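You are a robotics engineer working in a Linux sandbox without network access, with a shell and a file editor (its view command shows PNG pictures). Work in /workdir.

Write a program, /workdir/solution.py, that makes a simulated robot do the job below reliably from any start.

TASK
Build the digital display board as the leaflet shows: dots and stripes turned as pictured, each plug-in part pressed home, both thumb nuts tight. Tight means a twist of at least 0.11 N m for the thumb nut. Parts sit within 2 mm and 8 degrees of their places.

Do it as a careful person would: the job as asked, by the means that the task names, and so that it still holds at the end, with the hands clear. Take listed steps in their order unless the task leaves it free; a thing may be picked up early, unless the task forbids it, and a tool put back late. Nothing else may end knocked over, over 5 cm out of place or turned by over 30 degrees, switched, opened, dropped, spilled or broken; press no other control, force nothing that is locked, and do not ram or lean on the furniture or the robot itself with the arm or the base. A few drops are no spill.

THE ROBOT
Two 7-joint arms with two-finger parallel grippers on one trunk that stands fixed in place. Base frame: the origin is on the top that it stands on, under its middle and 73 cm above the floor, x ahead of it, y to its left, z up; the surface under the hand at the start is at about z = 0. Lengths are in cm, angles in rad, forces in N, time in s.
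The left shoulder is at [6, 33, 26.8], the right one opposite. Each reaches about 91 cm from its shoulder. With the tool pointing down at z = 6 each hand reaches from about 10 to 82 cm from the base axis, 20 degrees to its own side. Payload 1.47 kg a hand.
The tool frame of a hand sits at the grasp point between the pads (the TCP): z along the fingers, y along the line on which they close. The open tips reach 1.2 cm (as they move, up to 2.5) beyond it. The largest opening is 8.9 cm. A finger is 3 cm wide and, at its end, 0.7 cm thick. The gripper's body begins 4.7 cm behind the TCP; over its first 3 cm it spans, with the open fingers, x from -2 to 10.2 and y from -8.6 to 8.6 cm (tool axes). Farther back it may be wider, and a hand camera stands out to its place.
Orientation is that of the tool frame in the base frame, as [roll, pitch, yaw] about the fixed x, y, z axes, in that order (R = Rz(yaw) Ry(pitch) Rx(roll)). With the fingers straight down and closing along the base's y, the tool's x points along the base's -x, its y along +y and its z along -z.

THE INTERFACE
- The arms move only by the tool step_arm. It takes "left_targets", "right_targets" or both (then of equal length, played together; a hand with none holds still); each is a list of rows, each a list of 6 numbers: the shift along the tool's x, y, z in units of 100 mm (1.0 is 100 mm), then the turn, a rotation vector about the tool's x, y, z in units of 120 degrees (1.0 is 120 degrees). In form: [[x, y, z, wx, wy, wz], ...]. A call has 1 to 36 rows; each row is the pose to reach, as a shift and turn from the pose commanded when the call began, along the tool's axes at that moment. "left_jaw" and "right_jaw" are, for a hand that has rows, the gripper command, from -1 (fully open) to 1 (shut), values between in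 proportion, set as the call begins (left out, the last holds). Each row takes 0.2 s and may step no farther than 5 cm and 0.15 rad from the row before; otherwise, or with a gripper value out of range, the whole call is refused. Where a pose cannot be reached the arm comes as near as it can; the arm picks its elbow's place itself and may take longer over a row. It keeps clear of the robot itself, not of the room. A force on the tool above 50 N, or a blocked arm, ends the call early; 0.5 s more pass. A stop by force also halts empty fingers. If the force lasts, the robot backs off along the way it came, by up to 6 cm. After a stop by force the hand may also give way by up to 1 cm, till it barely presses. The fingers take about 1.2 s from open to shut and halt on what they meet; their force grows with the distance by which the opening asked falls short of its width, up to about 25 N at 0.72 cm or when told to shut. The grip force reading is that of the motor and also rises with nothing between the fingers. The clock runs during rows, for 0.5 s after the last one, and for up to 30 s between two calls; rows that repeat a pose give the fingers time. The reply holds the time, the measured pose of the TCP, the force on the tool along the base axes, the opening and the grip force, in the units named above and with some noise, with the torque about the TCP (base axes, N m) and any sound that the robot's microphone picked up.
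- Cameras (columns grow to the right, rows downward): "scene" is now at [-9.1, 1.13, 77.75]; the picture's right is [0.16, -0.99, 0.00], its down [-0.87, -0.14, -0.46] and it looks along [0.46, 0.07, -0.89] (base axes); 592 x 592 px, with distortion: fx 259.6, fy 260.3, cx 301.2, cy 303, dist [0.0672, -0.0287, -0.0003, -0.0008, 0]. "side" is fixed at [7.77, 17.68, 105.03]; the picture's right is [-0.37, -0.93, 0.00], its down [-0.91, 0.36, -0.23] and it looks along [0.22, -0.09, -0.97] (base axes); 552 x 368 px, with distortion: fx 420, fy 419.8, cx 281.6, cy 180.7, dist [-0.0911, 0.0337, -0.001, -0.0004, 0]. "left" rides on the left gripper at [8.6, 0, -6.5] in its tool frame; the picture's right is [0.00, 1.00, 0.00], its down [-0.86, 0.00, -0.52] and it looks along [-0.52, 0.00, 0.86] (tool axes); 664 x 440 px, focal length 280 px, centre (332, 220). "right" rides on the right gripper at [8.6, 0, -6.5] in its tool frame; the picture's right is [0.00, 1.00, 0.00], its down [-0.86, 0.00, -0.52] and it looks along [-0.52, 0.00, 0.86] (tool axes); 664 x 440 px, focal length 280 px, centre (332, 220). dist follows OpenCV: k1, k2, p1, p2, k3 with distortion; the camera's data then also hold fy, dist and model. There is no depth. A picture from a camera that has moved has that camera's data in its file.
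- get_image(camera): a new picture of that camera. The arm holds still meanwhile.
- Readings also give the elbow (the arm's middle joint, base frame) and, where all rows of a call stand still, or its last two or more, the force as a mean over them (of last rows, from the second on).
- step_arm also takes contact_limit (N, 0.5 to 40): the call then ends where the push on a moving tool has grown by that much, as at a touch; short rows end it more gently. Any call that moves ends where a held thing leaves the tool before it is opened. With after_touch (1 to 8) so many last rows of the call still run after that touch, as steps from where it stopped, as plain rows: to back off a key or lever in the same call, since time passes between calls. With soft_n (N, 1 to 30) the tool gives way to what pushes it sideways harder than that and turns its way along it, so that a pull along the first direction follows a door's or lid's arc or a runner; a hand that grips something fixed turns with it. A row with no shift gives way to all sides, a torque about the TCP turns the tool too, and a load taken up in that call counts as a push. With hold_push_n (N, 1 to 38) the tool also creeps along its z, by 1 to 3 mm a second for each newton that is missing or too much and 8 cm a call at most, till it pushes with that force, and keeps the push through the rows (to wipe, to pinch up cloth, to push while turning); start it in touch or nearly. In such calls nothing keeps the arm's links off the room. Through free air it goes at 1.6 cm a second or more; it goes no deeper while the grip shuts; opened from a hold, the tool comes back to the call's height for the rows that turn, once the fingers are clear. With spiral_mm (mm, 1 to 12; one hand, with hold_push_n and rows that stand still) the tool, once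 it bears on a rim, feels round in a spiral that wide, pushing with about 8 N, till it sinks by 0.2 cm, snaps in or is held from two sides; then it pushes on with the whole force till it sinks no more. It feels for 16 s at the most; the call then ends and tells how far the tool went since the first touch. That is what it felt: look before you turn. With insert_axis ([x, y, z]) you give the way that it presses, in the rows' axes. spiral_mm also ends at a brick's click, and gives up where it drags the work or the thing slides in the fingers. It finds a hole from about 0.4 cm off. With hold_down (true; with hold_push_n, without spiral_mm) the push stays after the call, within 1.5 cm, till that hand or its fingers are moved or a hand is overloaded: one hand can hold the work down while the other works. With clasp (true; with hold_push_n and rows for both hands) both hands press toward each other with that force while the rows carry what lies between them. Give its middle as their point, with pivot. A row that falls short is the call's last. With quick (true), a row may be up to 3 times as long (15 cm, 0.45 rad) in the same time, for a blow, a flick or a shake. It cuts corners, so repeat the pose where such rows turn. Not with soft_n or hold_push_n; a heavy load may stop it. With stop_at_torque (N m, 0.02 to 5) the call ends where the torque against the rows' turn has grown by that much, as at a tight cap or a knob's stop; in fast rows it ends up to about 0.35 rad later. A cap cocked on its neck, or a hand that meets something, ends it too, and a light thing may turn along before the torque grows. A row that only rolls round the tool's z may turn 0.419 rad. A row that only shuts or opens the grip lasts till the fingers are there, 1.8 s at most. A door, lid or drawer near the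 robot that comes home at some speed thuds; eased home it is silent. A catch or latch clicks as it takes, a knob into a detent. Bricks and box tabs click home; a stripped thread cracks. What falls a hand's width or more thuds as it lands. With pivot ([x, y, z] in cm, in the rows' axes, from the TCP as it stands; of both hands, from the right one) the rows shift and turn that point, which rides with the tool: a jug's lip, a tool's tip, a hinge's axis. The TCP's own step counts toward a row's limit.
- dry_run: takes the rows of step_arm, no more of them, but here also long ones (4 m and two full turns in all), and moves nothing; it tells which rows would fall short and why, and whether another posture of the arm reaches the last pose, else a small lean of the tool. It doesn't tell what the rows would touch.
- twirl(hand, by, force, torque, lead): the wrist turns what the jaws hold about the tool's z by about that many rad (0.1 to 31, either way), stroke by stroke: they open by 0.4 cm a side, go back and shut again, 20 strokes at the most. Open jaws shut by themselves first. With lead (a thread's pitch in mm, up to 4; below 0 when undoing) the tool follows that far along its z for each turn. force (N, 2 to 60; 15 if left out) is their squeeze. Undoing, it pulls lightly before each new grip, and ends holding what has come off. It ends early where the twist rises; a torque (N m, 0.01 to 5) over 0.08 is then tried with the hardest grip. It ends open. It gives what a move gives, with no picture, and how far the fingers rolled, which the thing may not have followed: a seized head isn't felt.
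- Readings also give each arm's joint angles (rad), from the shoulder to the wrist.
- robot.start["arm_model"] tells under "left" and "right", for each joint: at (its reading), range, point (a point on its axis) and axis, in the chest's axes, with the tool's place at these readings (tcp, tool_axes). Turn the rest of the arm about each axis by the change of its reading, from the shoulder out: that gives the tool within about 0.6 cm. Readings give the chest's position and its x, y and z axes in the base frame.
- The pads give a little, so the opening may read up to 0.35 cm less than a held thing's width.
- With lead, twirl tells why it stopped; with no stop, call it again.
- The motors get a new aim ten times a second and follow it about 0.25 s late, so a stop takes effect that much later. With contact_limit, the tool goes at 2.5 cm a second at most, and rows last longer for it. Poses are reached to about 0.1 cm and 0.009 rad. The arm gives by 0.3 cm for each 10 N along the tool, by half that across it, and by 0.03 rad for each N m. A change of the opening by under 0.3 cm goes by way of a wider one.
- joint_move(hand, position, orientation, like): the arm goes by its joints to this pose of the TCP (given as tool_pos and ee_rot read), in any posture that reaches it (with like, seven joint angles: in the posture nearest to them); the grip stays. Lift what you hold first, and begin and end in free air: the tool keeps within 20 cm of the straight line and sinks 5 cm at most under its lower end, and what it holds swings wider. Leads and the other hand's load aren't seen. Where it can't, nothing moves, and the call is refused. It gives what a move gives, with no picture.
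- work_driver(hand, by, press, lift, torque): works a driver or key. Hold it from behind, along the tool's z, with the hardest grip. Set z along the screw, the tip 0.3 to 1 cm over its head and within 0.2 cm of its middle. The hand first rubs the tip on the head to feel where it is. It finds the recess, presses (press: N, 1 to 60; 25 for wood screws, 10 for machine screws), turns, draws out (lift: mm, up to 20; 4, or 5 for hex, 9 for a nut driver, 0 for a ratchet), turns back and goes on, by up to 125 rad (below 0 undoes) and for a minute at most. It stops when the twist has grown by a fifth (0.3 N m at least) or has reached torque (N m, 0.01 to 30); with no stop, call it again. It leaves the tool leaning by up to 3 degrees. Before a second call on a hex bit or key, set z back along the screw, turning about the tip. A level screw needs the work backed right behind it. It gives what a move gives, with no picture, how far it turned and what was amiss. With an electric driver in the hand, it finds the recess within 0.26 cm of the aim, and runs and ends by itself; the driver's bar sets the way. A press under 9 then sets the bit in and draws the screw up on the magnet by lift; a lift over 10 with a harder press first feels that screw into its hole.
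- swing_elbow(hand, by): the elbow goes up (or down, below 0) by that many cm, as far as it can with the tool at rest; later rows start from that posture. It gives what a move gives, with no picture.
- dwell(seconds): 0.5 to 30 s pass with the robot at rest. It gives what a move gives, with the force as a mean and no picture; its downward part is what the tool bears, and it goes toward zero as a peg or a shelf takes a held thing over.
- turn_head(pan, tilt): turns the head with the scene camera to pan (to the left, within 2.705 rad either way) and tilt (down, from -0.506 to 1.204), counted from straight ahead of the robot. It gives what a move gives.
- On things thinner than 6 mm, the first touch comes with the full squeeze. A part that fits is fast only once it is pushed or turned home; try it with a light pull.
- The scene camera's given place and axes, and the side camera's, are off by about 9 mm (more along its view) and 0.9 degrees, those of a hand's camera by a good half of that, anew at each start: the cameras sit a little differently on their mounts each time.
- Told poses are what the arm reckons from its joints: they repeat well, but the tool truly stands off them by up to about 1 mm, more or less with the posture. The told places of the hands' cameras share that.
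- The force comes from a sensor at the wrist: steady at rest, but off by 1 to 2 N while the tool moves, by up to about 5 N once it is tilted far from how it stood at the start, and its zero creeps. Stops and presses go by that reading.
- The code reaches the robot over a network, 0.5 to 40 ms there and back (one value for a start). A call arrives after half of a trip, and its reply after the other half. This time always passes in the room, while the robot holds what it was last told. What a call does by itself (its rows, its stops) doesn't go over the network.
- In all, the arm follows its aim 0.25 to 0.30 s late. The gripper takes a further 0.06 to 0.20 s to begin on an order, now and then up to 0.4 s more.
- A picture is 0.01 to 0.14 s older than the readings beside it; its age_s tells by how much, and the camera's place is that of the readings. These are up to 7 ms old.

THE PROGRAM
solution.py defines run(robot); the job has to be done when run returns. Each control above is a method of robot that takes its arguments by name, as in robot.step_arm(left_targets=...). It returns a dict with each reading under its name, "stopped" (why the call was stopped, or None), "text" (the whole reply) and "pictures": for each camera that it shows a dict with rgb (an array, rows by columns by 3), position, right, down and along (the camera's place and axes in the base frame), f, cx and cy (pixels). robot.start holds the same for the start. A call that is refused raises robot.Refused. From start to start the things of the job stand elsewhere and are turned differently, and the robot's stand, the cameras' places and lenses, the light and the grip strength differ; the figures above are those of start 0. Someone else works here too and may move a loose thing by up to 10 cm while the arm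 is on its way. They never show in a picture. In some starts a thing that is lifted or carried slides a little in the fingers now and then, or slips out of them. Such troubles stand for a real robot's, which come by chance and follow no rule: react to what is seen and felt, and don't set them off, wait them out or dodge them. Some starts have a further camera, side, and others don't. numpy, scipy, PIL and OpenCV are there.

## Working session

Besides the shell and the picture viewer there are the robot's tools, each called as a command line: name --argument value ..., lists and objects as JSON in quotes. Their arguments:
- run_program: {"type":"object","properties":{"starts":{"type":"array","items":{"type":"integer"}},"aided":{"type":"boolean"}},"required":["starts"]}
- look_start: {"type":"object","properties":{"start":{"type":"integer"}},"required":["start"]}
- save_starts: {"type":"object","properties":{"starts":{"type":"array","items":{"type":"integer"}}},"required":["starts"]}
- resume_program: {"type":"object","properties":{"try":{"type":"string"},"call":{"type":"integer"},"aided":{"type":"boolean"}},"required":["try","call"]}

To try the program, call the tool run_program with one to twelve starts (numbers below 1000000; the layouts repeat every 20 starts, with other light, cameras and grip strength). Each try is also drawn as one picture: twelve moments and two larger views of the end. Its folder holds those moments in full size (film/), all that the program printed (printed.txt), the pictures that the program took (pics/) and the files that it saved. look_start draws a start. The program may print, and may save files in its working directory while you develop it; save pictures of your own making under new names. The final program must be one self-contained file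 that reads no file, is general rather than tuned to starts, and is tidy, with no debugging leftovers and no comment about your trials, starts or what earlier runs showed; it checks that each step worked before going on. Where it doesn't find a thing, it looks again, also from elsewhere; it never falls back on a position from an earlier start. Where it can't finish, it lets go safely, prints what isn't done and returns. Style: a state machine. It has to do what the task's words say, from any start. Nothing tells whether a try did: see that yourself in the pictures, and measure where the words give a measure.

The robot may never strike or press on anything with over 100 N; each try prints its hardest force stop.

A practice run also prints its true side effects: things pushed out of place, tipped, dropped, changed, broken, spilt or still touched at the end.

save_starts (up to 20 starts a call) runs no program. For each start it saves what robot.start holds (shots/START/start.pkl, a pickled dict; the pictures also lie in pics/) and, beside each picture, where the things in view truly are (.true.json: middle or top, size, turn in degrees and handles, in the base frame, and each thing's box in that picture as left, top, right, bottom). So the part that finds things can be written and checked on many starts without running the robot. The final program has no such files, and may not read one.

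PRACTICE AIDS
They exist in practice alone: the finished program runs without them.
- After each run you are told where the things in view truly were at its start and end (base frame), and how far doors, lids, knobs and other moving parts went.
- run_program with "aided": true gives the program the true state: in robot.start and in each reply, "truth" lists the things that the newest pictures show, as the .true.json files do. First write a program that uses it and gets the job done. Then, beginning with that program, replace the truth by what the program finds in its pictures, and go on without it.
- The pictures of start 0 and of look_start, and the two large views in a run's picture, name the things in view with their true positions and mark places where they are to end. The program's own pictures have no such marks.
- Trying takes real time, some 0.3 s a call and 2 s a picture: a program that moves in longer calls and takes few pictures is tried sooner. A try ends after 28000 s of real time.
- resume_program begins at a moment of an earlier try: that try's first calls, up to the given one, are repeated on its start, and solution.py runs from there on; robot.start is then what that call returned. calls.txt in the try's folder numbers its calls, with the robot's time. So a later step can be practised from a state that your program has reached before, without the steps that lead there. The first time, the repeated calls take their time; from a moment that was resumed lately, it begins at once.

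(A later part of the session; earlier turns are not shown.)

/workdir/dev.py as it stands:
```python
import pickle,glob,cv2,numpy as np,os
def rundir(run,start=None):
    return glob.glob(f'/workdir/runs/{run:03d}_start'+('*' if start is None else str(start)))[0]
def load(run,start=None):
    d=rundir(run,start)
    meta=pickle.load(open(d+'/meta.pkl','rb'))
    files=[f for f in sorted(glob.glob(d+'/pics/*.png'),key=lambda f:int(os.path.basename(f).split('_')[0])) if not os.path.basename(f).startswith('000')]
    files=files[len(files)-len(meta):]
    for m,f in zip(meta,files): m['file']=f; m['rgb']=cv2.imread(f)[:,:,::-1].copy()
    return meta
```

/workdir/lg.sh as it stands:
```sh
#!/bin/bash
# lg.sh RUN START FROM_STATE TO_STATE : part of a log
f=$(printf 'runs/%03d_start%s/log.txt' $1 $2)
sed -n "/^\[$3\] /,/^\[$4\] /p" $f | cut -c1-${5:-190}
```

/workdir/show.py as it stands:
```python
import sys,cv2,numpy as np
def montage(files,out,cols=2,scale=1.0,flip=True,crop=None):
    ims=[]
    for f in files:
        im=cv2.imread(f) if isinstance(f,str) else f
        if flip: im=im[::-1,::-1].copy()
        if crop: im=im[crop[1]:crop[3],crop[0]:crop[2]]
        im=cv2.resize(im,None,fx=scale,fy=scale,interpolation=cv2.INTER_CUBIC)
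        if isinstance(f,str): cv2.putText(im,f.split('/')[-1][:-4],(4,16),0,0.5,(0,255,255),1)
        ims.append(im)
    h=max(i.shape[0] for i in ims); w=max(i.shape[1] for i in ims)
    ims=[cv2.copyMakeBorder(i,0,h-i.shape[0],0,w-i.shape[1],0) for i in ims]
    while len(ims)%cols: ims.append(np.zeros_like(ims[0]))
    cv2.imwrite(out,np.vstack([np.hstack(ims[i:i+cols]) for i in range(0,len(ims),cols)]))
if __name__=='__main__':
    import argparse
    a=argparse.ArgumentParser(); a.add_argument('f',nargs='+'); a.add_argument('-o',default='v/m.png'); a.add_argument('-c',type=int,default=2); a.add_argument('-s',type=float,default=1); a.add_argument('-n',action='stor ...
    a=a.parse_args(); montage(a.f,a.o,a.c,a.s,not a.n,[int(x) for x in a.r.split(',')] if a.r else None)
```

run_program --starts '[24,25,26,27,28,80]' --aided true

```text
start 24: the program ran to its end; ended at 1074 s after 615 calls; force stops 0; side effects: none; picture: runs/023_start24/film.png
truly, at the start (base frame, cm): coin cell middle [32.1, -34.5, 2.0], turned -89.0 degrees; white spacer middle [29.0, -41.8, 0.9], turned 47.0 degrees; white spacer middle [16.6, -2.1, 0.9], turned -39.0 degrees; red window pane middle [41.0, -28.9, 2.1], turned -89.0 degrees; digit module middle [24.3, 15.9, 0.9], turned -163.0 degrees; digit module middle [43.8, 18.9, 0.7], turned -71.0 degrees; digit module middle [40.3, 34.0, 0.7], turned -86.0 degrees; digit module middle [20.5, 9.8, 0.7], turned -114.0 degrees; colon module middle [34.3, 32.4, 0.5], turned 73.0 degrees; long chip middle [46.6, 11.1, 0.5], turned -157.0 degrees; short chip middle [44.2, 27.4, 0.5], turned -108.0 degrees; blue capacitor middle [30.3, 36.6, 0.6], turned 62.0 degrees; brown capacitor middle [47.8, -12.3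, 0.5], turned -67.0 degrees; orange relay middle [29.7, 11.9, 1.0], turned 179.0 degrees; buzzer module middle [27.5, 32.3, 0.6], turned -120.0 degrees; white fuse middle [31.9, -29.6, 2.0], turned -89.0 degrees
truly, at the end (base frame, cm): coin cell middle [32.1, -34.5, 2.0], turned -89.0 degrees; white spacer middle [29.0, -41.8, 0.9], turned 47.0 degrees; white spacer middle [16.6, -2.1, 0.9], turned -39.0 degrees; red window pane middle [41.0, -28.9, 2.1], turned -89.0 degrees; digit module middle [36.3, -7.8, 2.4], turned -90.0 degrees; digit module middle [36.3, -0.6, 2.4], turned -90.0 degrees; digit module middle [36.3, 2.3, 2.4], turned -90.0 degrees; digit module middle [36.3, -4.9, 2.4], turned -90.0 degrees; colon module middle [36.3, -2.8, 2.4], turned -90.0 degrees; long chip middle [31.8, 2.4, 2.2], turned -90.0 degrees; short chip middle [31.8, -2.4, 2.1], turned -90.0 degrees; blue capacitor middle [31.8, -6.2, 3.0], turned -93.0 degrees; brown capacitor middle [31.8, -9.6, 2.7], turned -79.0 degrees; orange relay middle [29.7, 11.9, 1.0], turned 179.0 degrees; buzzer module middle [19.1, 6.7, 0.6], turned 66.0 degrees; white fuse middle [31.9, -29.6, 2.0], turned -89.0 degrees
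digit 1: the part is not where it was seen
brown capacitor: the part slipped out of the fingers
brown capacitor: the left arm finds no free way to [ 30.6 -11.1   8.3]
buzzer: the part does not go in
buzzer: the part does not go in
buzzer: no buzzer is in sight
buzzer: the pins point the wrong way for this grip
buzzer: the part does not go in
buzzer: the part does not go in
buzzer: the fingers shut to 1.0 cm instead of 1.6
buzzer: the left arm finds no free way to [17.5 17.5  8. ]
Not done: buzzer, relay, fuse, cell, red cap, yellow cap, left spacer, right spacer, pane, left nut, right nut
t 1073.9 pics 134 cpu 98 MB 407

start 25: the program ran to its end; ended at 466 s after 271 calls; force stops 0; side effects: none; picture: runs/023_start25/film.png
truly, at the start (base frame, cm): coin cell middle [22.6, -29.4, 2.0], turned -69.0 degrees; white spacer middle [18.1, -36.8, 0.9], turned -73.0 degrees; white spacer middle [48.0, 3.1, 0.9], turned 129.0 degrees; red window pane middle [29.2, -21.2, 2.1], turned -69.0 degrees; digit module middle [43.6, 20.0, 0.7], turned 5.0 degrees; digit module middle [29.1, 43.2, 0.7], turned 87.0 degrees; digit module middle [43.3, 33.8, 0.7], turned -101.0 degrees; digit module middle [31.4, 16.5, 0.7], turned -107.0 degrees; colon module middle [21.5, 27.5, 0.7], turned -127.0 degrees; long chip middle [23.0, 6.4, 0.5], turned -21.0 degrees; short chip middle [44.1, 29.0, 0.5], turned 158.0 degrees; blue capacitor middle [27.1, 25.8, 1.4], turned -101.0 degrees; brown capacitor middle [44.8, 43.0, 0.5], turned -25.0 degrees; orange relay middle [41.3, 15.4, 1.0], turned -16.0 degrees; buzzer module middle [42.6, -2.5, 0.8], turned -96.0 degrees; white fuse middle [20.8, -24.8, 2.0], turned -69.0 degrees
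truly, at the end (base frame, cm): coin cell middle [22.6, -29.4, 2.0], turned -69.0 degrees; white spacer middle [18.1, -36.8, 0.9], turned -73.0 degrees; white spacer middle [48.0, 3.1, 0.9], turned 129.0 degrees; red window pane middle [29.2, -21.2, 2.1], turned -69.0 degrees; digit module middle [36.3, 4.4, 2.4], turned -90.0 degrees; digit module middle [36.3, 7.4, 2.4], turned -90.0 degrees; digit module middle [36.3, 0.0, 2.4], turned -90.0 degrees; digit module middle [36.3, -2.9, 2.4], turned -90.0 degrees; colon module middle [36.3, 2.3, 2.4], turned -90.0 degrees; long chip middle [43.0, -33.2, 0.8], turned -1.0 degrees; short chip middle [44.1, 29.0, 0.5], turned 158.0 degrees; blue capacitor middle [27.1, 25.8, 1.4], turned -101.0 degrees; brown capacitor middle [44.8, 43.0, 0.5], turned -25.0 degrees; orange relay middle [41.3, 15.4, 1.0], turned -16.0 degrees; buzzer module middle [42.6, -2.5, 0.8], turned -96.0 degrees; white fuse middle [20.8, -24.8, 2.0], turned -69.0 degrees
long chip: the left arm was stopped: stopped (left hand): the held thing left the tool; the commanded pose is now the measured one
long chip: no long chip is in sight
long chip: the fingers shut to 1.0 cm instead of 1.5
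long chip: the part is not where it was seen
long chip: the part is not where it was seen
long chip: the part is not where it was seen
long chip: no long chip is in sight
Not done: long chip, short chip, brown capacitor, blue capacitor, buzzer, relay, fuse, cell, red cap, yellow cap, left spacer, right spacer, pane, left nut, right nut
t 465.8 pics 82 cpu 63 MB 401

start 26: the program ran to its end; ended at 778 s after 468 calls; force stops 0; side effects: none; picture: runs/023_start26/film.png
truly, at the start (base frame, cm): coin cell middle [29.8, -33.6, 2.0], turned -90.0 degrees; white spacer middle [43.3, 9.0, 0.9], turned 133.0 degrees; red window pane middle [38.8, -28.2, 2.1], turned -90.0 degrees; digit module middle [22.2, 12.5, 0.7], turned -121.0 degrees; digit module middle [23.6, 21.4, 0.7], turned 125.0 degrees; digit module middle [38.5, 35.2, 0.7], turned -8.0 degrees; digit module middle [28.0, -15.5, 0.7], turned 74.0 degrees; colon module middle [43.6, 24.8, 0.7], turned -50.0 degrees; long chip middle [46.9, -0.4, 0.5], turned -134.0 degrees; short chip middle [21.4, 0.3, 0.5], turned -93.0 degrees; blue capacitor middle [45.2, 30.4, 0.6], turned 48.0 degrees; brown capacitor middle [25.9, 26.9, 0.5], turned 158.0 degrees; orange relay middle [34.4, 33.7, 1.0], turned -178.0 degrees; buzzer module middle [45.4, 4.8, 0.8], turned -146.0 degrees; white fuse middle [29.7, -28.7, 2.0], turned -90.0 degrees; red button cap middle [46.4, -27.2, 0.5], turned -17.0 degrees
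truly, at the end (base frame, cm): coin cell middle [29.8, -33.6, 2.0], turned -90.0 degrees; white spacer middle [43.3, 9.0, 0.9], turned 133.0 degrees; red window pane middle [38.8, -28.2, 2.1], turned -90.0 degrees; digit module middle [34.0, -4.4, 2.0], turned -104.0 degrees; digit module middle [18.9, -2.0, 0.7], turned -30.0 degrees; digit module middle [33.0, -8.6, 2.4], turned -104.0 degrees; digit module middle [34.7, -1.5, 1.8], turned -104.0 degrees; colon module middle [33.5, -6.5, 2.2], turned -103.0 degrees; long chip middle [30.4, -0.4, 1.6], turned -103.0 degrees; short chip middle [29.2, -5.1, 1.9], turned -104.0 degrees; blue capacitor middle [45.2, 30.4, 0.6], turned 48.0 degrees; brown capacitor middle [33.3, -11.5, 2.9], turned -136.0 degrees; orange relay middle [34.4, 33.7, 1.0], turned -178.0 degrees; buzzer module middle [45.4, 4.8, 0.8], turned -146.0 degrees; white fuse middle [29.7, -28.7, 2.0], turned -90.0 degrees; red button cap middle [46.4, -27.2, 0.5], turned -17.0 degrees
brown capacitor: the left arm finds no free way to [20.5 18.4  7.9]
brown capacitor: the left arm finds no free way to [19.6 17.5  7.9]
brown capacitor: the left arm finds no free way to [24.4 37.9  7.9]
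brown capacitor: the left arm finds no free way to [24.1 38.5  7.9]
brown capacitor: the part is not in its seat
brown capacitor: the left arm did not get through: it fell short
brown capacitor: the board is not where it was
brown capacitor: the board is not where it was
brown capacitor: the part is not where it was seen
brown capacitor: the part is not where it was seen
Not done: brown capacitor, blue capacitor, buzzer, relay, fuse, cell, red cap, yellow cap, left spacer, right spacer, pane, left nut, right nut
t 778.0 pics 117 cpu 230 MB 399

start 27: the program ran to its end; ended at 983 s after 493 calls; force stops 0; side effects: none; picture: runs/023_start27/film.png
truly, at the start (base frame, cm): white spacer middle [35.2, -13.9, 0.9], turned 10.0 degrees; white spacer middle [6.9, -8.7, 0.9], turned -138.0 degrees; red window pane middle [32.6, -36.5, 2.1], turned -89.0 degrees; digit module middle [33.8, 13.5, 0.7], turned 98.0 degrees; digit module middle [17.0, 5.5, 0.7], turned -70.0 degrees; digit module middle [34.4, 21.5, 0.7], turned -37.0 degrees; digit module middle [16.0, 11.2, 0.7], turned -173.0 degrees; colon module middle [28.9, 7.1, 0.7], turned 94.0 degrees; long chip middle [7.5, 15.1, 0.5], turned 107.0 degrees; short chip middle [13.6, 26.1, 0.5], turned -12.0 degrees; blue capacitor middle [32.9, 6.7, 0.7], turned -76.0 degrees; brown capacitor middle [34.9, -20.4, 0.5], turned 106.0 degrees; orange relay middle [19.6, 25.4, 2.0], turned -158.0 degrees; buzzer module middle [21.3, -19.7, 0.8], turned 22.0 degrees; white fuse middle [23.6, -37.1, 2.0], turned -89.0 degrees; red button cap middle [32.4, -2.7, 0.5], turned 14.0 degrees
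truly, at the end (base frame, cm): coin cell middle [23.7, -42.0, 2.0], turned -89.0 degrees; white spacer middle [35.2, -13.9, 0.9], turned 10.0 degrees; white spacer middle [6.9, -8.7, 0.9], turned -138.0 degrees; red window pane middle [32.6, -36.5, 2.1], turned -89.0 degrees; digit module middle [26.3, -9.9, 2.4], turned -91.0 degrees; digit module middle [26.3, -2.6, 2.4], turned -91.0 degrees; digit module middle [26.3, -12.8, 2.4], turned -91.0 degrees; digit module middle [26.3, -5.5, 2.4], turned -91.0 degrees; colon module middle [26.3, -7.7, 2.5], turned -91.0 degrees; long chip middle [14.5, 16.1, 0.5], turned 0.0 degrees; short chip middle [13.6, 26.1, 0.5], turned -12.0 degrees; blue capacitor middle [32.9, 6.7, 0.7], turned -76.0 degrees; brown capacitor middle [34.9, -20.4, 0.5], turned 106.0 degrees; orange relay middle [19.6, 25.4, 2.0], turned -158.0 degrees; buzzer module middle [21.3, -19.7, 0.8], turned 22.0 degrees; white fuse middle [23.6, -37.1, 2.0], turned -89.0 degrees
digit 2: the part is not where it was seen
long chip: the part does not go in
long chip: the part does not go in
long chip: the part does not go in
long chip: the part does not go in
long chip: the part does not go in
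long chip: the part does not go in
long chip: the part does not go in
long chip: the part does not go in
long chip: the part does not go in
Not done: long chip, short chip, brown capacitor, blue capacitor, buzzer, relay, fuse, cell, red cap, yellow cap, left spacer, right spacer, pane, left nut, right nut
t 982.6 pics 88 cpu 103 MB 403

start 28: the program ran to its end; ended at 1148 s after 707 calls; force stops 0; side effects: none; picture: runs/023_start28/film.png
truly, at the start (base frame, cm): coin cell middle [29.0, -32.7, 2.0], turned -91.0 degrees; white spacer middle [23.0, -12.7, 0.9], turned 95.0 degrees; white spacer middle [19.5, -27.0, 0.9], turned 170.0 degrees; red window pane middle [38.1, -27.5, 2.1], turned -91.0 degrees; digit module middle [29.8, 35.7, 0.7], turned 21.0 degrees; digit module middle [45.8, 34.4, 0.7], turned -178.0 degrees; digit module middle [33.5, 11.7, 0.9], turned 112.0 degrees; digit module middle [43.4, 13.0, 0.7], turned -16.0 degrees; colon module middle [22.3, 0.2, 0.7], turned -79.0 degrees; long chip middle [24.8, 13.6, 0.5], turned -87.0 degrees; short chip middle [44.4, 18.6, 0.5], turned 90.0 degrees; blue capacitor middle [38.7, 34.5, 0.7], turned -121.0 degrees; brown capacitor middle [23.6, 9.8, 0.5], turned 10.0 degrees; orange relay middle [22.1, 30.0, 1.0], turned -9.0 degrees; buzzer module middle [42.0, -6.6, 0.8], turned 110.0 degrees; white fuse middle [29.0, -27.8, 2.0], turned -91.0 degrees
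truly, at the end (base frame, cm): coin cell middle [28.7, -6.3, 2.6], turned -90.0 degrees; white spacer middle [36.3, 5.1, 2.4], turned -88.0 degrees; white spacer middle [36.3, -10.7, 2.4], turned 7.0 degrees; red window pane middle [36.4, -2.8, 3.4], turned 90.0 degrees; digit module middle [36.3, -5.0, 2.4], turned -90.0 degrees; digit module middle [36.3, -0.6, 2.4], turned -90.0 degrees; digit module middle [36.3, -7.9, 2.4], turned -90.0 degrees; digit module middle [36.3, 2.3, 2.4], turned -90.0 degrees; colon module middle [36.3, -2.8, 2.4], turned -90.0 degrees; long chip middle [31.8, 2.4, 2.2], turned -90.0 degrees; short chip middle [31.8, -2.4, 2.1], turned -90.0 degrees; blue capacitor middle [31.8, -6.2, 3.0], turned -83.0 degrees; brown capacitor middle [31.8, -9.6, 2.7], turned -95.0 degrees; orange relay middle [28.7, 4.0, 2.7], turned -90.0 degrees; buzzer module middle [28.7, 0.6, 2.4], turned -96.0 degrees; white fuse middle [28.7, -2.9, 2.4], turned 90.0 degrees
short chip: the fingers shut to 0.0 cm instead of 2.0
buzzer: the part does not go in
relay: the left arm finds no free way to [28.4  4.1  8.2]
relay: the left arm finds no free way to [36.7 38.5  8.2]
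relay: the left arm finds no free way to [37.2 38.7  8.2]
pane: the part is not in its seat
pane: the part is not where it was seen
pane: no pane is in sight
pane: no pane is in sight
pane: no pane is in sight
Not done: pane, left nut, right nut
t 1148.4 pics 171 cpu 106 MB 403

start 80: the program ran to its end; ended at 971 s after 517 calls; force stops 0; side effects: none; picture: runs/023_start80/film.png
truly, at the start (base frame, cm): coin cell middle [29.8, -28.6, 2.0], turned -90.0 degrees; white spacer middle [18.3, 11.7, 0.9], turned -7.0 degrees; white spacer middle [11.2, -3.2, 0.9], turned -91.0 degrees; red window pane middle [38.8, -23.3, 2.1], turned -90.0 degrees; digit module middle [40.1, 38.7, 0.7], turned 132.0 degrees; digit module middle [30.6, 32.3, 1.8], turned 131.0 degrees; digit module middle [31.3, 44.1, 0.7], turned 129.0 degrees; digit module middle [22.3, 16.5, 0.7], turned 103.0 degrees; colon module middle [46.2, 40.4, 0.7], turned 153.0 degrees; long chip middle [19.3, 21.4, 0.5], turned -153.0 degrees; short chip middle [44.6, 12.4, 0.5], turned 86.0 degrees; blue capacitor middle [25.1, 36.6, 0.7], turned -178.0 degrees; brown capacitor middle [23.9, 9.3, 0.5], turned 118.0 degrees; orange relay middle [31.7, 37.8, 1.0], turned 57.0 degrees; buzzer module middle [45.2, 5.3, 0.8], turned -37.0 degrees; white fuse middle [29.7, -23.7, 2.0], turned -90.0 degrees
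truly, at the end (base frame, cm): coin cell middle [29.8, -28.6, 2.0], turned -90.0 degrees; white spacer middle [18.3, 11.7, 0.9], turned -7.0 degrees; white spacer middle [11.2, -3.2, 0.9], turned -91.0 degrees; red window pane middle [38.8, -23.3, 2.1], turned -90.0 degrees; digit module middle [35.0, -2.5, 1.8], turned -88.0 degrees; digit module middle [34.8, 4.8, 1.9], turned -89.0 degrees; digit module middle [34.7, 7.7, 1.9], turned -89.0 degrees; digit module middle [34.9, 0.4, 1.8], turned -89.0 degrees; colon module middle [34.9, 2.6, 1.9], turned -89.0 degrees; long chip middle [30.2, 7.7, 2.2], turned -88.0 degrees; short chip middle [30.4, 2.9, 2.1], turned -88.0 degrees; blue capacitor middle [30.6, -0.9, 3.0], turned -80.0 degrees; brown capacitor middle [30.6, -4.4, 2.6], turned -79.0 degrees; orange relay middle [31.7, 37.8, 1.0], turned 57.0 degrees; buzzer module middle [28.7, 6.3, 2.6], turned 55.0 degrees; white fuse middle [29.7, -23.7, 2.0], turned -90.0 degrees
digit 3: the part is not where it was seen
blue capacitor: the left arm did not get through: it fell short
buzzer: the pins point the wrong way for this grip
buzzer: the part lies askew
buzzer: the board is not where it was
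buzzer: the part is not where it was seen
buzzer: the part is not where it was seen
buzzer: the part is not where it was seen
buzzer: the part is not where it was seen
buzzer: the part is not where it was seen
buzzer: the part is not where it was seen
buzzer: the part is not where it was seen
Not done: buzzer, relay, fuse, cell, red cap, yellow cap, left spacer, right spacer, pane, left nut, right nut
t 970.9 pics 148 cpu 250 MB 406
```

```bash
cd /workdir && grep -n -E "^\[|^!!" runs/023_start26/log.txt | sed -n '/brown cap/,$p' | cut -c1-170 | head -70
```

```text
262:[47] call 183 INSPECT brown capacitor 
268:[48] call 187 PLAN brown capacitor 
269:[49] call 187 PICK brown capacitor left cost 12.9 w 1.0 gap 0.22 -113/15/0 > 90/15/0 seats=False at [25.6 25.9  0.5]
279:[50] call 195 SET_DOWN brown capacitor 
293:!! brown capacitor: the left arm finds no free way to [20.5 18.4  7.9]
294:[51] call 196 RECOVER brown capacitor 
295:[52] call 196 SET_DOWN brown capacitor 
308:!! brown capacitor: the left arm finds no free way to [19.6 17.5  7.9]
309:[53] call 196 RECOVER brown capacitor 
310:[54] call 196 SET_DOWN brown capacitor 
323:!! brown capacitor: the left arm finds no free way to [24.4 37.9  7.9]
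324:[55] call 196 RECOVER brown capacitor 
325:[56] call 196 SET_DOWN brown capacitor 
338:!! brown capacitor: the left arm finds no free way to [24.1 38.5  7.9]
339:[57] call 196 RECOVER brown capacitor 
340:[58] call 196 SET_DOWN brown capacitor 
349:[59] call 203 CHOOSE brown capacitor 
350:[60] call 203 INSPECT brown capacitor 
356:[61] call 207 PLAN brown capacitor 
357:[62] call 207 PICK brown capacitor left cost 8.7 w 1.0 gap 0.45 135/52/0 > 6/-37/0 seats=True at [19.6 18.4  0.5]
368:[63] call 216 SEAT brown capacitor 
384:[64] call 229 VERIFY brown capacitor 
392:!! brown capacitor: the part is not in its seat
393:[65] call 234 RECOVER brown capacitor 
395:[66] call 235 CHOOSE brown capacitor 
396:[67] call 235 SEARCH brown capacitor 
402:[68] call 240 CHOOSE brown capacitor 
403:[69] call 240 SEARCH brown capacitor 
404:[70] call 240 INSPECT brown capacitor 
411:[71] call 245 PLAN brown capacitor 
412:[72] call 245 PICK brown capacitor left cost 1.8 w 1.0 gap 0.45 9/0/0 > -0/0/0 seats=True at [31.8 -9.6  1.6]
422:[73] call 253 SEAT brown capacitor 
425:!! brown capacitor: the left arm did not get through: it fell short
426:[74] call 255 RECOVER brown capacitor 
427:[75] call 255 SET_DOWN brown capacitor 
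435:[76] call 262 CHOOSE brown capacitor 
436:[77] call 262 INSPECT brown capacitor 
442:[78] call 266 PLAN brown capacitor 
443:[79] call 266 PICK brown capacitor left cost 12.3 w 1.0 gap 0.45 -34/-0/-0 > -120/-0/-0 seats=False at [19.2 -2.1  0.5]
451:[80] call 272 SET_DOWN brown capacitor 
457:[81] call 277 CHOOSE brown capacitor 
458:[82] call 277 INSPECT brown capacitor 
464:[83] call 281 PLAN brown capacitor 
465:[84] call 281 PICK brown capacitor left cost 6.0 w 1.0 gap 0.45 -120/68/0 > -33/-22/0 seats=True at [18.6  5.7  0.5]
475:[85] call 289 SEAT brown capacitor 
480:!! brown capacitor: the board is not where it was
481:[86] call 292 RECOVER brown capacitor 
482:[87] call 292 SET_DOWN brown capacitor 
491:[88] call 300 CHOOSE brown capacitor 
492:[89] call 300 SEARCH brown capacitor 
493:[90] call 300 SURVEY brown capacitor 
524:[91] call 329 CHOOSE brown capacitor 
525:[92] call 329 INSPECT brown capacitor 
533:[93] call 335 PLAN brown capacitor 
534:[94] call 335 PICK brown capacitor left cost 4.4 w 3.4 gap 0.45 -102/5/0 > -30/0/0 seats=False at [ 32.8 -10.8   1.9]
543:[95] call 342 SET_DOWN brown capacitor 
549:[96] call 347 CHOOSE brown capacitor 
550:[97] call 347 INSPECT brown capacitor 
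556:[98] call 351 PLAN brown capacitor 
557:[99] call 351 PICK brown capacitor left cost 6.7 w 1.0 gap 0.45 91/68/0 > -52/-22/0 seats=True at [20.4 18.8  0.5]
567:[100] call 359 SEAT brown capacitor 
583:[101] call 371 VERIFY brown capacitor 
591:!! brown capacitor: the board is not where it was
592:[102] call 376 RECOVER brown capacitor 
594:[103] call 377 CHOOSE brown capacitor 
595:[104] call 377 SEARCH brown capacitor 
596:[105] call 377 SURVEY brown capacitor 
625:[106] call 404 CHOOSE brown capacitor 
626:[107] call 404 SEARCH brown capacitor 
627:[108] call 404 INSPECT brown capacitor 
```

View /workdir/runs/023_start26/film.png

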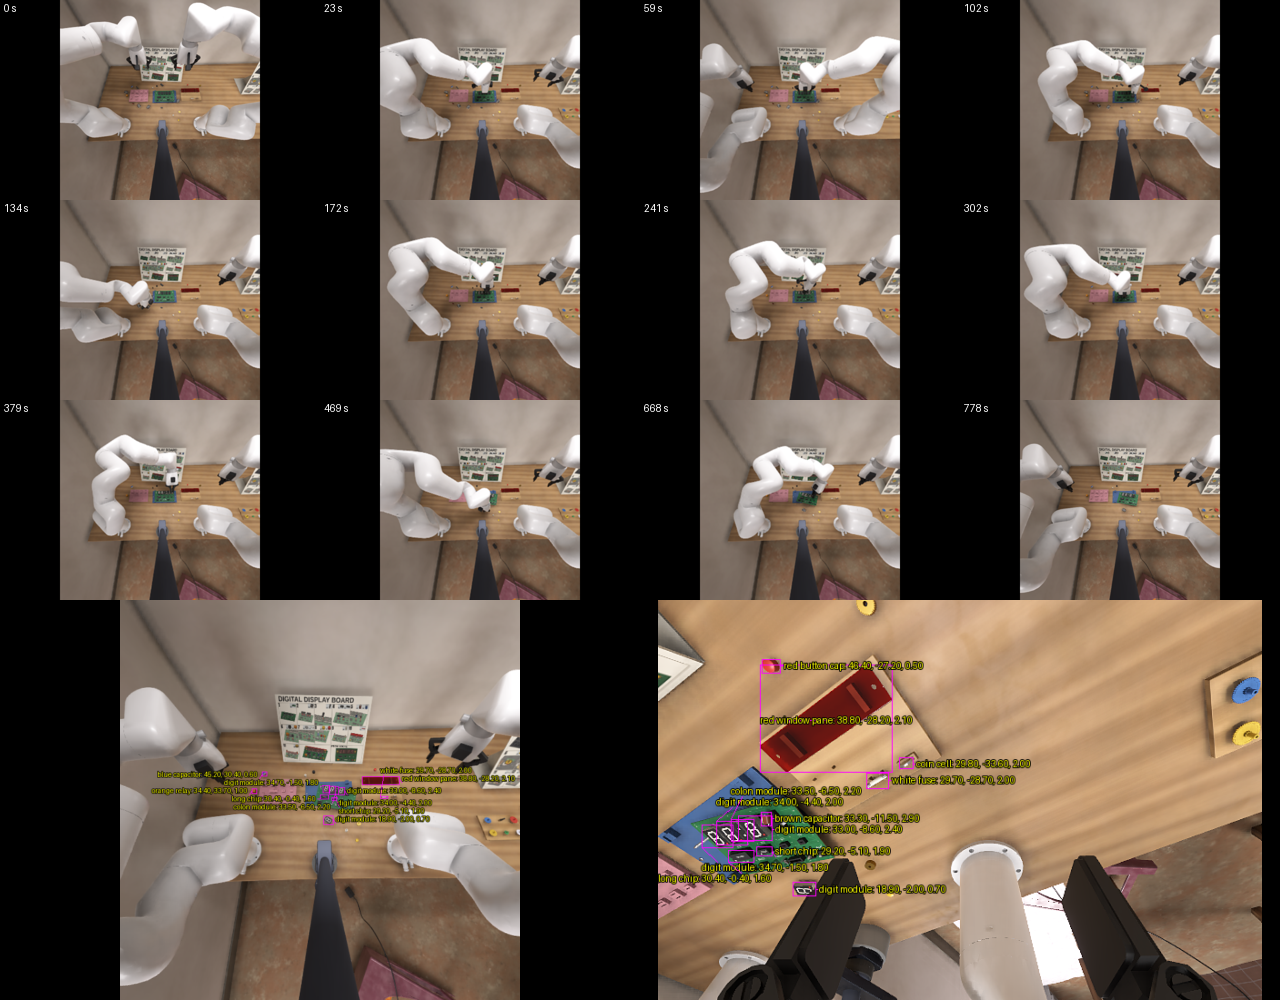

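```bash
cd /workdir && ./lg.sh 23 26 49 51 200; ./lg.sh 23 26 62 74 200
```

```text
[49] call 187 PICK brown capacitor left cost 12.9 w 1.0 gap 0.22 -113/15/0 > 90/15/0 seats=False at [25.6 25.9  0.5]
   #188 316 st l2  p=[32.73,24.43,11.04] F=[0.1,0.2,0.0] w=8.88  
   #189 320 jo l0  p=[25.76,26.36,10.97] F=[-0.2,0.5,0.2] w=8.88  
   #190 322 st l3 jaw=0.68 p=[25.8,26.4,7.69] F=[-0.2,0.5,-0.1] w=1.47  
   #191 324 st l7 lim=6 p=[25.79,26.42,5.11] F=[-0.1,0.9,0.1] w=1.47  
   #192 pic 57 left e=[ 0.03  0.04 -0.03] [-1  0  1]
  . track [ 0.04 -0.    0.  ] m 3.4 s 0.73
   #193 327 st l10 lim=4 p=[25.74,26.31,2.96] F=[-0.2,0.6,0.2] w=1.47  
   #194 328 st l2 jaw=1.0 p=[25.74,26.31,2.96] F=[0.0,0.5,0.3] w=0.97  
   #195 330 st l7  p=[25.71,26.3,5.5] F=[-0.2,0.5,0.1] w=0.97  
[50] call 195 SET_DOWN brown capacitor 
   #196 331 st l2  p=[25.68,26.25,10.97] F=[-0.1,0.4,0.2] w=0.97  
   REFUSED joint_move it found no way there; nothing moved
   REFUSED joint_move it found no way there; nothing moved
   REFUSED joint_move it found no way there; nothing moved
   REFUSED joint_move it found no way there; nothing moved
   REFUSED joint_move it found no way there; nothing moved
   REFUSED joint_move it found no way there; nothing moved
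   REFUSED joint_move it found no way there; nothing moved
   REFUSED joint_move it found no way there; nothing moved
   REFUSED joint_move it found no way there; nothing moved
   REFUSED joint_move it found no way there; nothing moved
   REFUSED joint_move it found no way there; nothing moved
   REFUSED joint_move it found no way there; nothing moved
!! brown capacitor: the left arm finds no free way to [20.5 18.4  7.9]
[51] call 196 RECOVER brown capacitor 
[62] call 207 PICK brown capacitor left cost 8.7 w 1.0 gap 0.45 135/52/0 > 6/-37/0 seats=True at [19.6 18.4  0.5]
   #208 354 st l2  p=[21.27,10.41,11.04] F=[0.5,0.2,0.3] w=8.88  
   #209 358 jo l0  p=[23.66,10.68,14.65] F=[-0.3,0.2,0.2] w=8.88  
   #210 362 jo l0  p=[21.78,16.18,10.69] F=[-1.0,0.3,0.3] w=8.88  
   #211 364 st l3 jaw=0.57 p=[21.78,16.21,7.63] F=[-0.6,0.3,0.4] w=1.89  
   #212 366 st l7 lim=6 p=[21.77,16.2,4.8] F=[-0.7,0.4,0.3] w=1.89  
   #213 pic 60 left e=[-0.02  0.01 -0.05] [ 1  2 -1]
  . track [0.02 0.03 0.  ] m 3.9 s 0.70
   #214 369 st l10 lim=4 p=[21.86,16.22,2.72] F=[-0.6,0.5,1.1] w=1.89 row 10: touch 
   #215 370 st l2 jaw=1.0 p=[21.86,16.22,2.71] F=[-0.8,0.4,0.4] w=0.97  
   #216 372 st l7  p=[21.82,16.23,5.23] F=[-1.0,0.2,0.2] w=0.97  
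[63] call 216 SEAT brown capacitor 
   #217 373 st l2  p=[21.85,16.26,10.7] F=[-0.5,0.2,0.2] w=0.97  
   #218 376 jo l0  p=[32.73,1.31,19.15] F=[-0.6,0.3,0.4] w=0.97  
   #219 379 jo l0  p=[34.04,-9.27,10.79] F=[-0.7,0.9,0.4] w=0.97  
   #220 380 st l3  p=[34.02,-9.22,8.04] F=[-0.6,0.7,0.5] w=0.97  
   #221 382 st l6 lim=6 p=[34.01,-9.25,5.93] F=[-0.5,0.9,0.5] w=0.97  
   #222 pic 61 left e=[-0.03  0.02 -0.04] [ 1  0 -3]
   #223 383 st l3  p=[34.13,-9.28,5.69] F=[-0.5,0.5,0.4] w=0.97  
   #224 387 st l20 lim=14.0 p=[34.16,-9.33,5.25] F=[-0.6,1.4,1.1] w=0.97 row 17: touch 
  . push 0 0 0.43 False
   #225 388 st l4  p=[33.83,-9.29,5.68] F=[-0.7,0.6,0.6] w=0.97  
   #226 393 st l20 lim=14.0 p=[34.0,-9.41,4.79] F=[-1.0,2.5,12.5] w=0.97  
  . push 0.2 0 -0.03 False
   #227 393 st l1  p=[34.01,-9.41,4.79] F=[-1.3,0.8,1.3] w=0.97  
   #228 394 st l2 jaw=0.68 p=[34.01,-9.4,4.78] F=[-0.5,0.7,0.5] w=1.36  
   #229 396 st l5  p=[34.02,-9.39,7.29] F=[-0.5,0.3,0.5] w=1.36  
[64] call 229 VERIFY brown capacitor 
   #230 pic 62 left e=[0.02 0.01 0.  ] [0 0 0]
  . shows [-0.   -0.12  0.  ] m 0.5 s 0.64
   #231 399 st l10 jaw=-1.0 p=[25.54,-4.97,7.29] F=[0.0,0.4,0.1] w=8.88  
   #232 pic 63 left e=[ 0.   -0.01 -0.08] [2 4 3]
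   #233 400 st l4  p=[25.52,-14.01,7.39] F=[-0.3,0.5,0.3] w=8.88  
   #234 pic 64 left e=[-0.02 -0.05  0.02] [-6 -6 -3]
  . review brown capacitor -> brown capacitor [31.8  -9.61  2.92] up 1.00 yaw -70 m 1.1 s 0.59 l 0 moved [-0.03 -0.14 -0.05]
!! brown capacitor: the part is not in its seat
[65] call 234 RECOVER brown capacitor 
   #235 402 st l2  p=[25.48,-13.96,11.0] F=[-0.4,1.0,-0.1] w=8.88  
[66] call 235 CHOOSE brown capacitor 
[67] call 235 SEARCH brown capacitor 
   #236 404 jo l0  p=[25.92,35.23,25.93] F=[-0.3,0.6,0.1] w=8.88  
   #237 407 st r11 jaw=1.0 p=[25.63,-11.16,11.84] F=[-0.8,-0.2,0.2] w=0.0  
   #238 pic 65 right e=[-0.04  0.01 -0.  ] [-4  0  2]
   #239 408 st r4  p=[30.25,-3.36,11.94] F=[-1.0,-0.4,-0.2] w=0.0  
   #240 pic 66 right e=[0.08 0.02 0.1 ] [3 2 1]
[68] call 240 CHOOSE brown capacitor 
[69] call 240 SEARCH brown capacitor 
[70] call 240 INSPECT brown capacitor 
   #241 417 jo r0  p=[28.28,-2.87,10.95] F=[-0.4,-0.1,0.1] w=0.0  
   #242 420 st r4 jaw=-1.0 p=[28.3,-2.84,7.3] F=[-0.6,0.0,0.0] w=8.88  
   #243 pic 67 right e=[0.02 0.01 0.  ] [-2 -1  2]
   #244 421 st r4  p=[23.73,-10.68,7.23] F=[-0.7,-0.2,0.1] w=8.88  
   #245 pic 68 right e=[-0.05 -0.03 -0.07] [-1 -2  2]
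  . review fuse -> brown capacitor [31.78 -9.57  2.92] up 1.00 yaw -81 m 2.3 s 0.60 l 0 moved [0.47 0.23 0.45]
[71] call 245 PLAN brown capacitor 
[72] call 245 PICK brown capacitor left cost 1.8 w 1.0 gap 0.45 9/0/0 > -0/0/0 seats=True at [31.8 -9.6  1.6]
   #246 424 st r2  p=[23.71,-10.67,11.03] F=[-0.5,-0.3,0.2] w=8.88  
   #247 426 jo r0  p=[29.99,-42.05,26.1] F=[0.3,-0.1,0.1] w=8.88  
   #248 430 st l15 jaw=0.57 p=[31.76,-9.63,7.36] F=[-0.4,0.5,0.1] w=1.91  
   #249 431 st l2 lim=6 p=[31.76,-9.61,7.06] F=[-0.1,0.6,0.2] w=1.91  
   #250 pic 69 left e=[-0.02 -0.04 -0.02] [1 4 1]
  . track [-0.04 -0.03  0.  ] m 2.5 s 0.60
   #251 433 st l10 lim=4 p=[31.8,-9.6,4.9] F=[-0.2,0.8,0.0] w=1.91  
   #252 435 st l2 jaw=1.0 p=[31.8,-9.6,4.91] F=[-0.1,0.4,0.1] w=0.97  
   #253 437 st l7  p=[31.77,-9.54,7.44] F=[0.2,0.6,-1.2] w=0.97  
[73] call 253 SEAT brown capacitor 
   #254 439 st l6  p=[31.98,-9.86,8.59] F=[2.2,-6.9,1.6] w=0.97  
   #255 440 st l6 lim=6 p=[32.05,-10.21,6.68] F=[3.3,-12.1,1.3] w=1.01  
!! brown capacitor: the left arm did not get through: it fell short
[74] call 255 RECOVER brown capacitor 
```

```bash
cd /workdir && grep -n -E "^\[|^!!" runs/023_start27/log.txt | sed -n '/long chip/,$p' | cut -c1-170 | head -14; ./lg.sh 23 27 39 47 200 | head -70
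```

```text
258:[40] call 187 INSPECT long chip 
266:[41] call 193 PLAN long chip 
267:[42] call 193 PICK long chip right cost 3.3 w 1.5 gap 0.45 -74/0/0 > 88/0/0 seats=True at [ 7.6 15.2  0. ]
275:[43] call 199 INSPECT long chip 
282:[44] call 204 PLAN long chip 
283:[45] call 204 PICK long chip right cost 2.9 w 1.5 gap 0.45 -74/0/0 > 88/0/0 seats=True at [ 7.4 15.1  0. ]
294:[46] call 213 SEAT long chip 
319:!! long chip: the part does not go in
320:[47] call 230 RECOVER long chip 
321:[48] call 230 SET_DOWN long chip 
327:[49] call 235 CHOOSE long chip 
328:[50] call 235 INSPECT long chip 
334:[51] call 239 PLAN long chip 
335:[52] call 239 PICK long chip right cost 2.1 w 1.5 gap 0.45 -46/0/0 > 88/0/0 seats=True at [14.7 15.9 -0. ]
[39] call 187 CHOOSE colon 
[40] call 187 INSPECT long chip 
   #188 352 st l1  p=[26.41,-7.54,10.96] F=[0.5,0.2,-0.4] w=3.82  
   #189 354 jo l0  p=[11.88,9.64,11.0] F=[0.0,0.2,0.0] w=3.82  
   #190 356 st l4 jaw=-1.0 p=[11.84,9.61,7.27] F=[0.1,-0.1,0.1] w=8.89  
   #191 pic 49 left e=[-0.    0.01 -0.01] [-2 -2  0]
   #192 358 st l4  p=[2.82,9.68,7.24] F=[0.0,-0.1,-0.1] w=8.89  
   #193 pic 50 left e=[-0.02  0.08 -0.04] [-3 -2  0]
  . review long chip -> long chip [ 7.64 15.21  0.78] up 1.00 yaw 106 m 5.7 s 0.53 l 0 moved [ 0.29 -0.06  0.  ]
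[41] call 193 PLAN long chip 
[42] call 193 PICK long chip right cost 3.3 w 1.5 gap 0.45 -74/0/0 > 88/0/0 seats=True at [ 7.6 15.2  0. ]
   #194 359 st l2  p=[2.87,9.6,11.12] F=[-0.1,-0.3,-0.3] w=8.89  
   #195 362 jo l0  p=[25.94,30.32,26.0] F=[0.0,-0.4,-0.3] w=8.89  
   #196 367 jo r0  p=[7.62,15.22,11.03] F=[0.0,0.1,-0.4] w=3.78  
   #197 369 st r4 jaw=0.46 p=[7.62,15.25,7.34] F=[-0.2,-0.2,-0.3] w=2.42  
   #198 371 st r6 lim=6 p=[7.61,15.18,5.3] F=[0.0,0.2,-0.1] w=2.42  
   #199 pic 51 right e=[-0.03 -0.03 -0.04] [-3  5  0]
  . track [-0.03  0.08  0.  ] m 4.1 s 0.28
[43] call 199 INSPECT long chip 
   #200 376 st r23 jaw=-1.0 p=[12.13,12.34,11.06] F=[0.0,0.0,-0.1] w=8.89  
   #201 380 st r14 jaw=-1.0 p=[14.76,10.71,7.7] F=[0.2,-0.3,-0.2] w=8.89  
   #202 pic 52 right e=[0.04 0.   0.06] [ 5 -3  2]
   #203 381 st r4  p=[14.67,19.78,7.62] F=[0.0,-0.3,-0.3] w=8.89  
   #204 pic 53 right e=[-0.05  0.07 -0.02] [-4 -3  1]
  . review long chip -> long chip [ 7.44 15.09  0.78] up 1.00 yaw 106 m 5.7 s 0.48 l 0 moved [-0.19 -0.11  0.  ]
[44] call 204 PLAN long chip 
[45] call 204 PICK long chip right cost 2.9 w 1.5 gap 0.45 -74/0/0 > 88/0/0 seats=True at [ 7.4 15.1  0. ]
   #205 383 st r1  p=[14.72,19.69,10.93] F=[-0.2,0.2,-0.1] w=8.89  
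   #206 386 jo r0  p=[35.94,-28.08,23.79] F=[-0.2,0.1,-0.3] w=8.89  
   #207 389 jo r0  p=[7.37,15.1,10.95] F=[-0.1,0.0,-0.1] w=8.89  
   #208 392 st r4 jaw=0.46 p=[7.42,15.05,7.32] F=[-0.1,0.0,-0.1] w=2.42  
   #209 394 st r6 lim=6 p=[7.41,15.13,5.32] F=[-0.1,0.4,-0.1] w=2.42  
   #210 pic 54 right e=[-0.03  0.04 -0.02] [-1 -2  1]
  . track [ 0.01 -0.07  0.  ] m 5.6 s 0.64
   #211 396 st r10 lim=4 p=[7.48,15.05,3.13] F=[-0.2,0.1,-0.1] w=2.42  
   #212 398 st r2 jaw=1.0 p=[7.49,15.04,3.12] F=[-0.3,-0.1,-0.1] w=1.48  
   #213 399 st r7  p=[7.49,14.96,5.63] F=[-0.2,-0.1,-0.5] w=1.48  
[46] call 213 SEAT long chip 
   #214 405 st r25  p=[22.33,-2.45,8.02] F=[0.1,0.0,-0.5] w=1.48  
   #215 407 st r6 lim=6 p=[22.25,-2.41,5.93] F=[-0.2,0.1,-0.1] w=1.48  
   #216 pic 55 right e=[ 0.02 -0.06 -0.02] [ 4  5 -1]
   #217 408 st r4  p=[22.31,-2.53,5.6] F=[-0.1,0.1,0.0] w=1.48  
   #218 412 st r20 lim=14.0 p=[22.37,-2.49,5.27] F=[-0.3,0.5,1.4] w=1.48 row 14: touch 
  . push 0 0 0.47 False
   #219 413 st r4  p=[22.29,-2.78,5.62] F=[0.0,0.0,-0.4] w=1.48  
   #220 416 st r20 lim=14.0 p=[22.36,-2.69,5.27] F=[-0.6,0.4,1.3] w=1.48 row 14: touch 
  . push 0.2 0 0.47 False
   #221 418 st r5  p=[22.3,-2.29,5.57] F=[-0.1,-0.3,-0.5] w=1.48  
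   #222 421 st r20 lim=14.0 p=[22.35,-2.33,5.26] F=[-0.2,0.3,1.4] w=1.48 row 14: touch 
  . push -0.2 0 0.46 False
   #223 422 st r4  p=[22.45,-2.58,5.56] F=[0.0,-0.2,-0.6] w=1.48  
   #224 426 st r20 lim=14.0 p=[22.52,-2.5,5.28] F=[0.1,0.6,0.9] w=1.48 row 14: touch 
  . push 0 0.18 0.48 False
   #225 427 st r5  p=[22.13,-2.53,5.57] F=[0.0,0.0,-0.1] w=1.48  
   #226 430 st r20 lim=14.0 p=[22.2,-2.47,5.27] F=[-0.1,0.4,1.3] w=1.48 row 14: touch 
  . push 0 -0.18 0.47 False
   #227 432 st r5  p=[22.25,-2.93,5.6] F=[-0.1,0.1,-0.5] w=1.48  
   #228 435 st r20 lim=14.0 p=[22.3,-2.87,5.26] F=[-0.7,0.2,1.2] w=1.48 row 14: touch 
  . push 0.4 0 0.46 False
   #229 437 st r6  p=[22.28,-2.14,5.56] F=[0.0,-0.2,0.0] w=1.48  
   #230 440 st r20 lim=14.0 p=[22.33,-2.1,5.26] F=[-0.2,0.4,1.1] w=1.48 row 14: touch 
  . push -0.4 0 0.46 False
!! long chip: the part does not go in
[47] call 230 RECOVER long chip 
```

```bash
cd /workdir && cat exp/data.py | head -80; ls runs/023_start27/pics | head -3; cat exp/lib.py 2>/dev/null || cat lib.py
```

```text
from lib import *
from dev import *
cv2.setNumThreads(1)
RUN={s:14 if s in (0,13) else 15 if s<10 else 16 for s in range(20)}
class FakeRig:
    def __init__(s,st):
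        s.reading=dict(st); s.room=s.busy=s.relief=None; s.arms={n:Arm(s,n) for n in ('left','right')}
def views_of(run,start,tags=None,rig=None):
    st=pickle.load(open(rundir(run,start)+'/start.pkl','rb')); rig=rig or FakeRig(st); V=[]
    for m in load(run,start):
        if tags and not any(t in m['tag'] for t in tags): continue
        for k in ('left','right'): rig.reading[k+'_joint angles']=m['q'][k]
        a=rig.arms[m['cam']]; v=View(m,a.camera,m['T'][m['cam']],m['w'][m['cam']],a.balls_in_sight()); v.tag,v.cam,v.truth,v.T=m['tag'],m['cam'],m['truth'],m['T'][m['cam']]; V.append(v)
    return rig,st,V
def overlay(v,items,k=1,centre=None,half=None,gain=.8,mask=False):
    im=cv2.resize(v.rgb[:,:,::-1],None,fx=k,fy=k,interpolation=cv2.INTER_CUBIC); im=(255*(im/255)**gain).astype('u1')
    if mask: im[cv2.resize(v.blocked.astype('u1'),None,fx=k,fy=k,interpolation=0)>0,0]=160
    for sh,T in items:
        o=Outline(v,sh,T,1.5)
        for u in v.project(apply(T,o.points)): cv2.circle(im,tuple(int(round(x)) for x in (u+0.5)*k-0.5),0,(255,255,0),-1)
    if half: im=cv2.getRectSubPix(im,(2*half*k,2*half*k),tuple(float(x) for x in (v.project(np.array(centre,float))+.5)*k))
    return im[::-1,::-1].copy()
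def err6(E): return np.r_[E[:3,3],np.degrees(rotvec(E[:3,:3]))]
def calibrated(s,tags=None):
    cal=pickle.load(open('/workdir/exp/cal.pkl','rb'))[s]
    st=pickle.load(open(rundir(RUN[s],s)+'/start.pkl','rb')); rig=FakeRig(st)
    for n,a in rig.arms.items(): a.camera.error=cal[n][0]
    rig,st,V=views_of(RUN[s],s,tags,rig)
    B=pose((cal['left'][1][:3,3]+cal['right'][1][:3,3])/2,rot(Z,-90))
    return rig,st,V,B
def all_truth(V):
    out={}
    for v in V:
        for t in v.truth or []: out[(t['name'],tuple(np.round(t['centre'],0)))]=t
    return list(out.values())
000_left.json
000_left.png
000_right.json
# dev: loads the sources into the caller's namespace
import glob as _g, os as _o, time
for _f in sorted(_g.glob('/workdir/src/[a-z]_*.py')):
    exec(compile(open(_f).read(),_f,'exec'))
np.set_printoptions(precision=3,suppress=True,linewidth=170)
from show import montage
```

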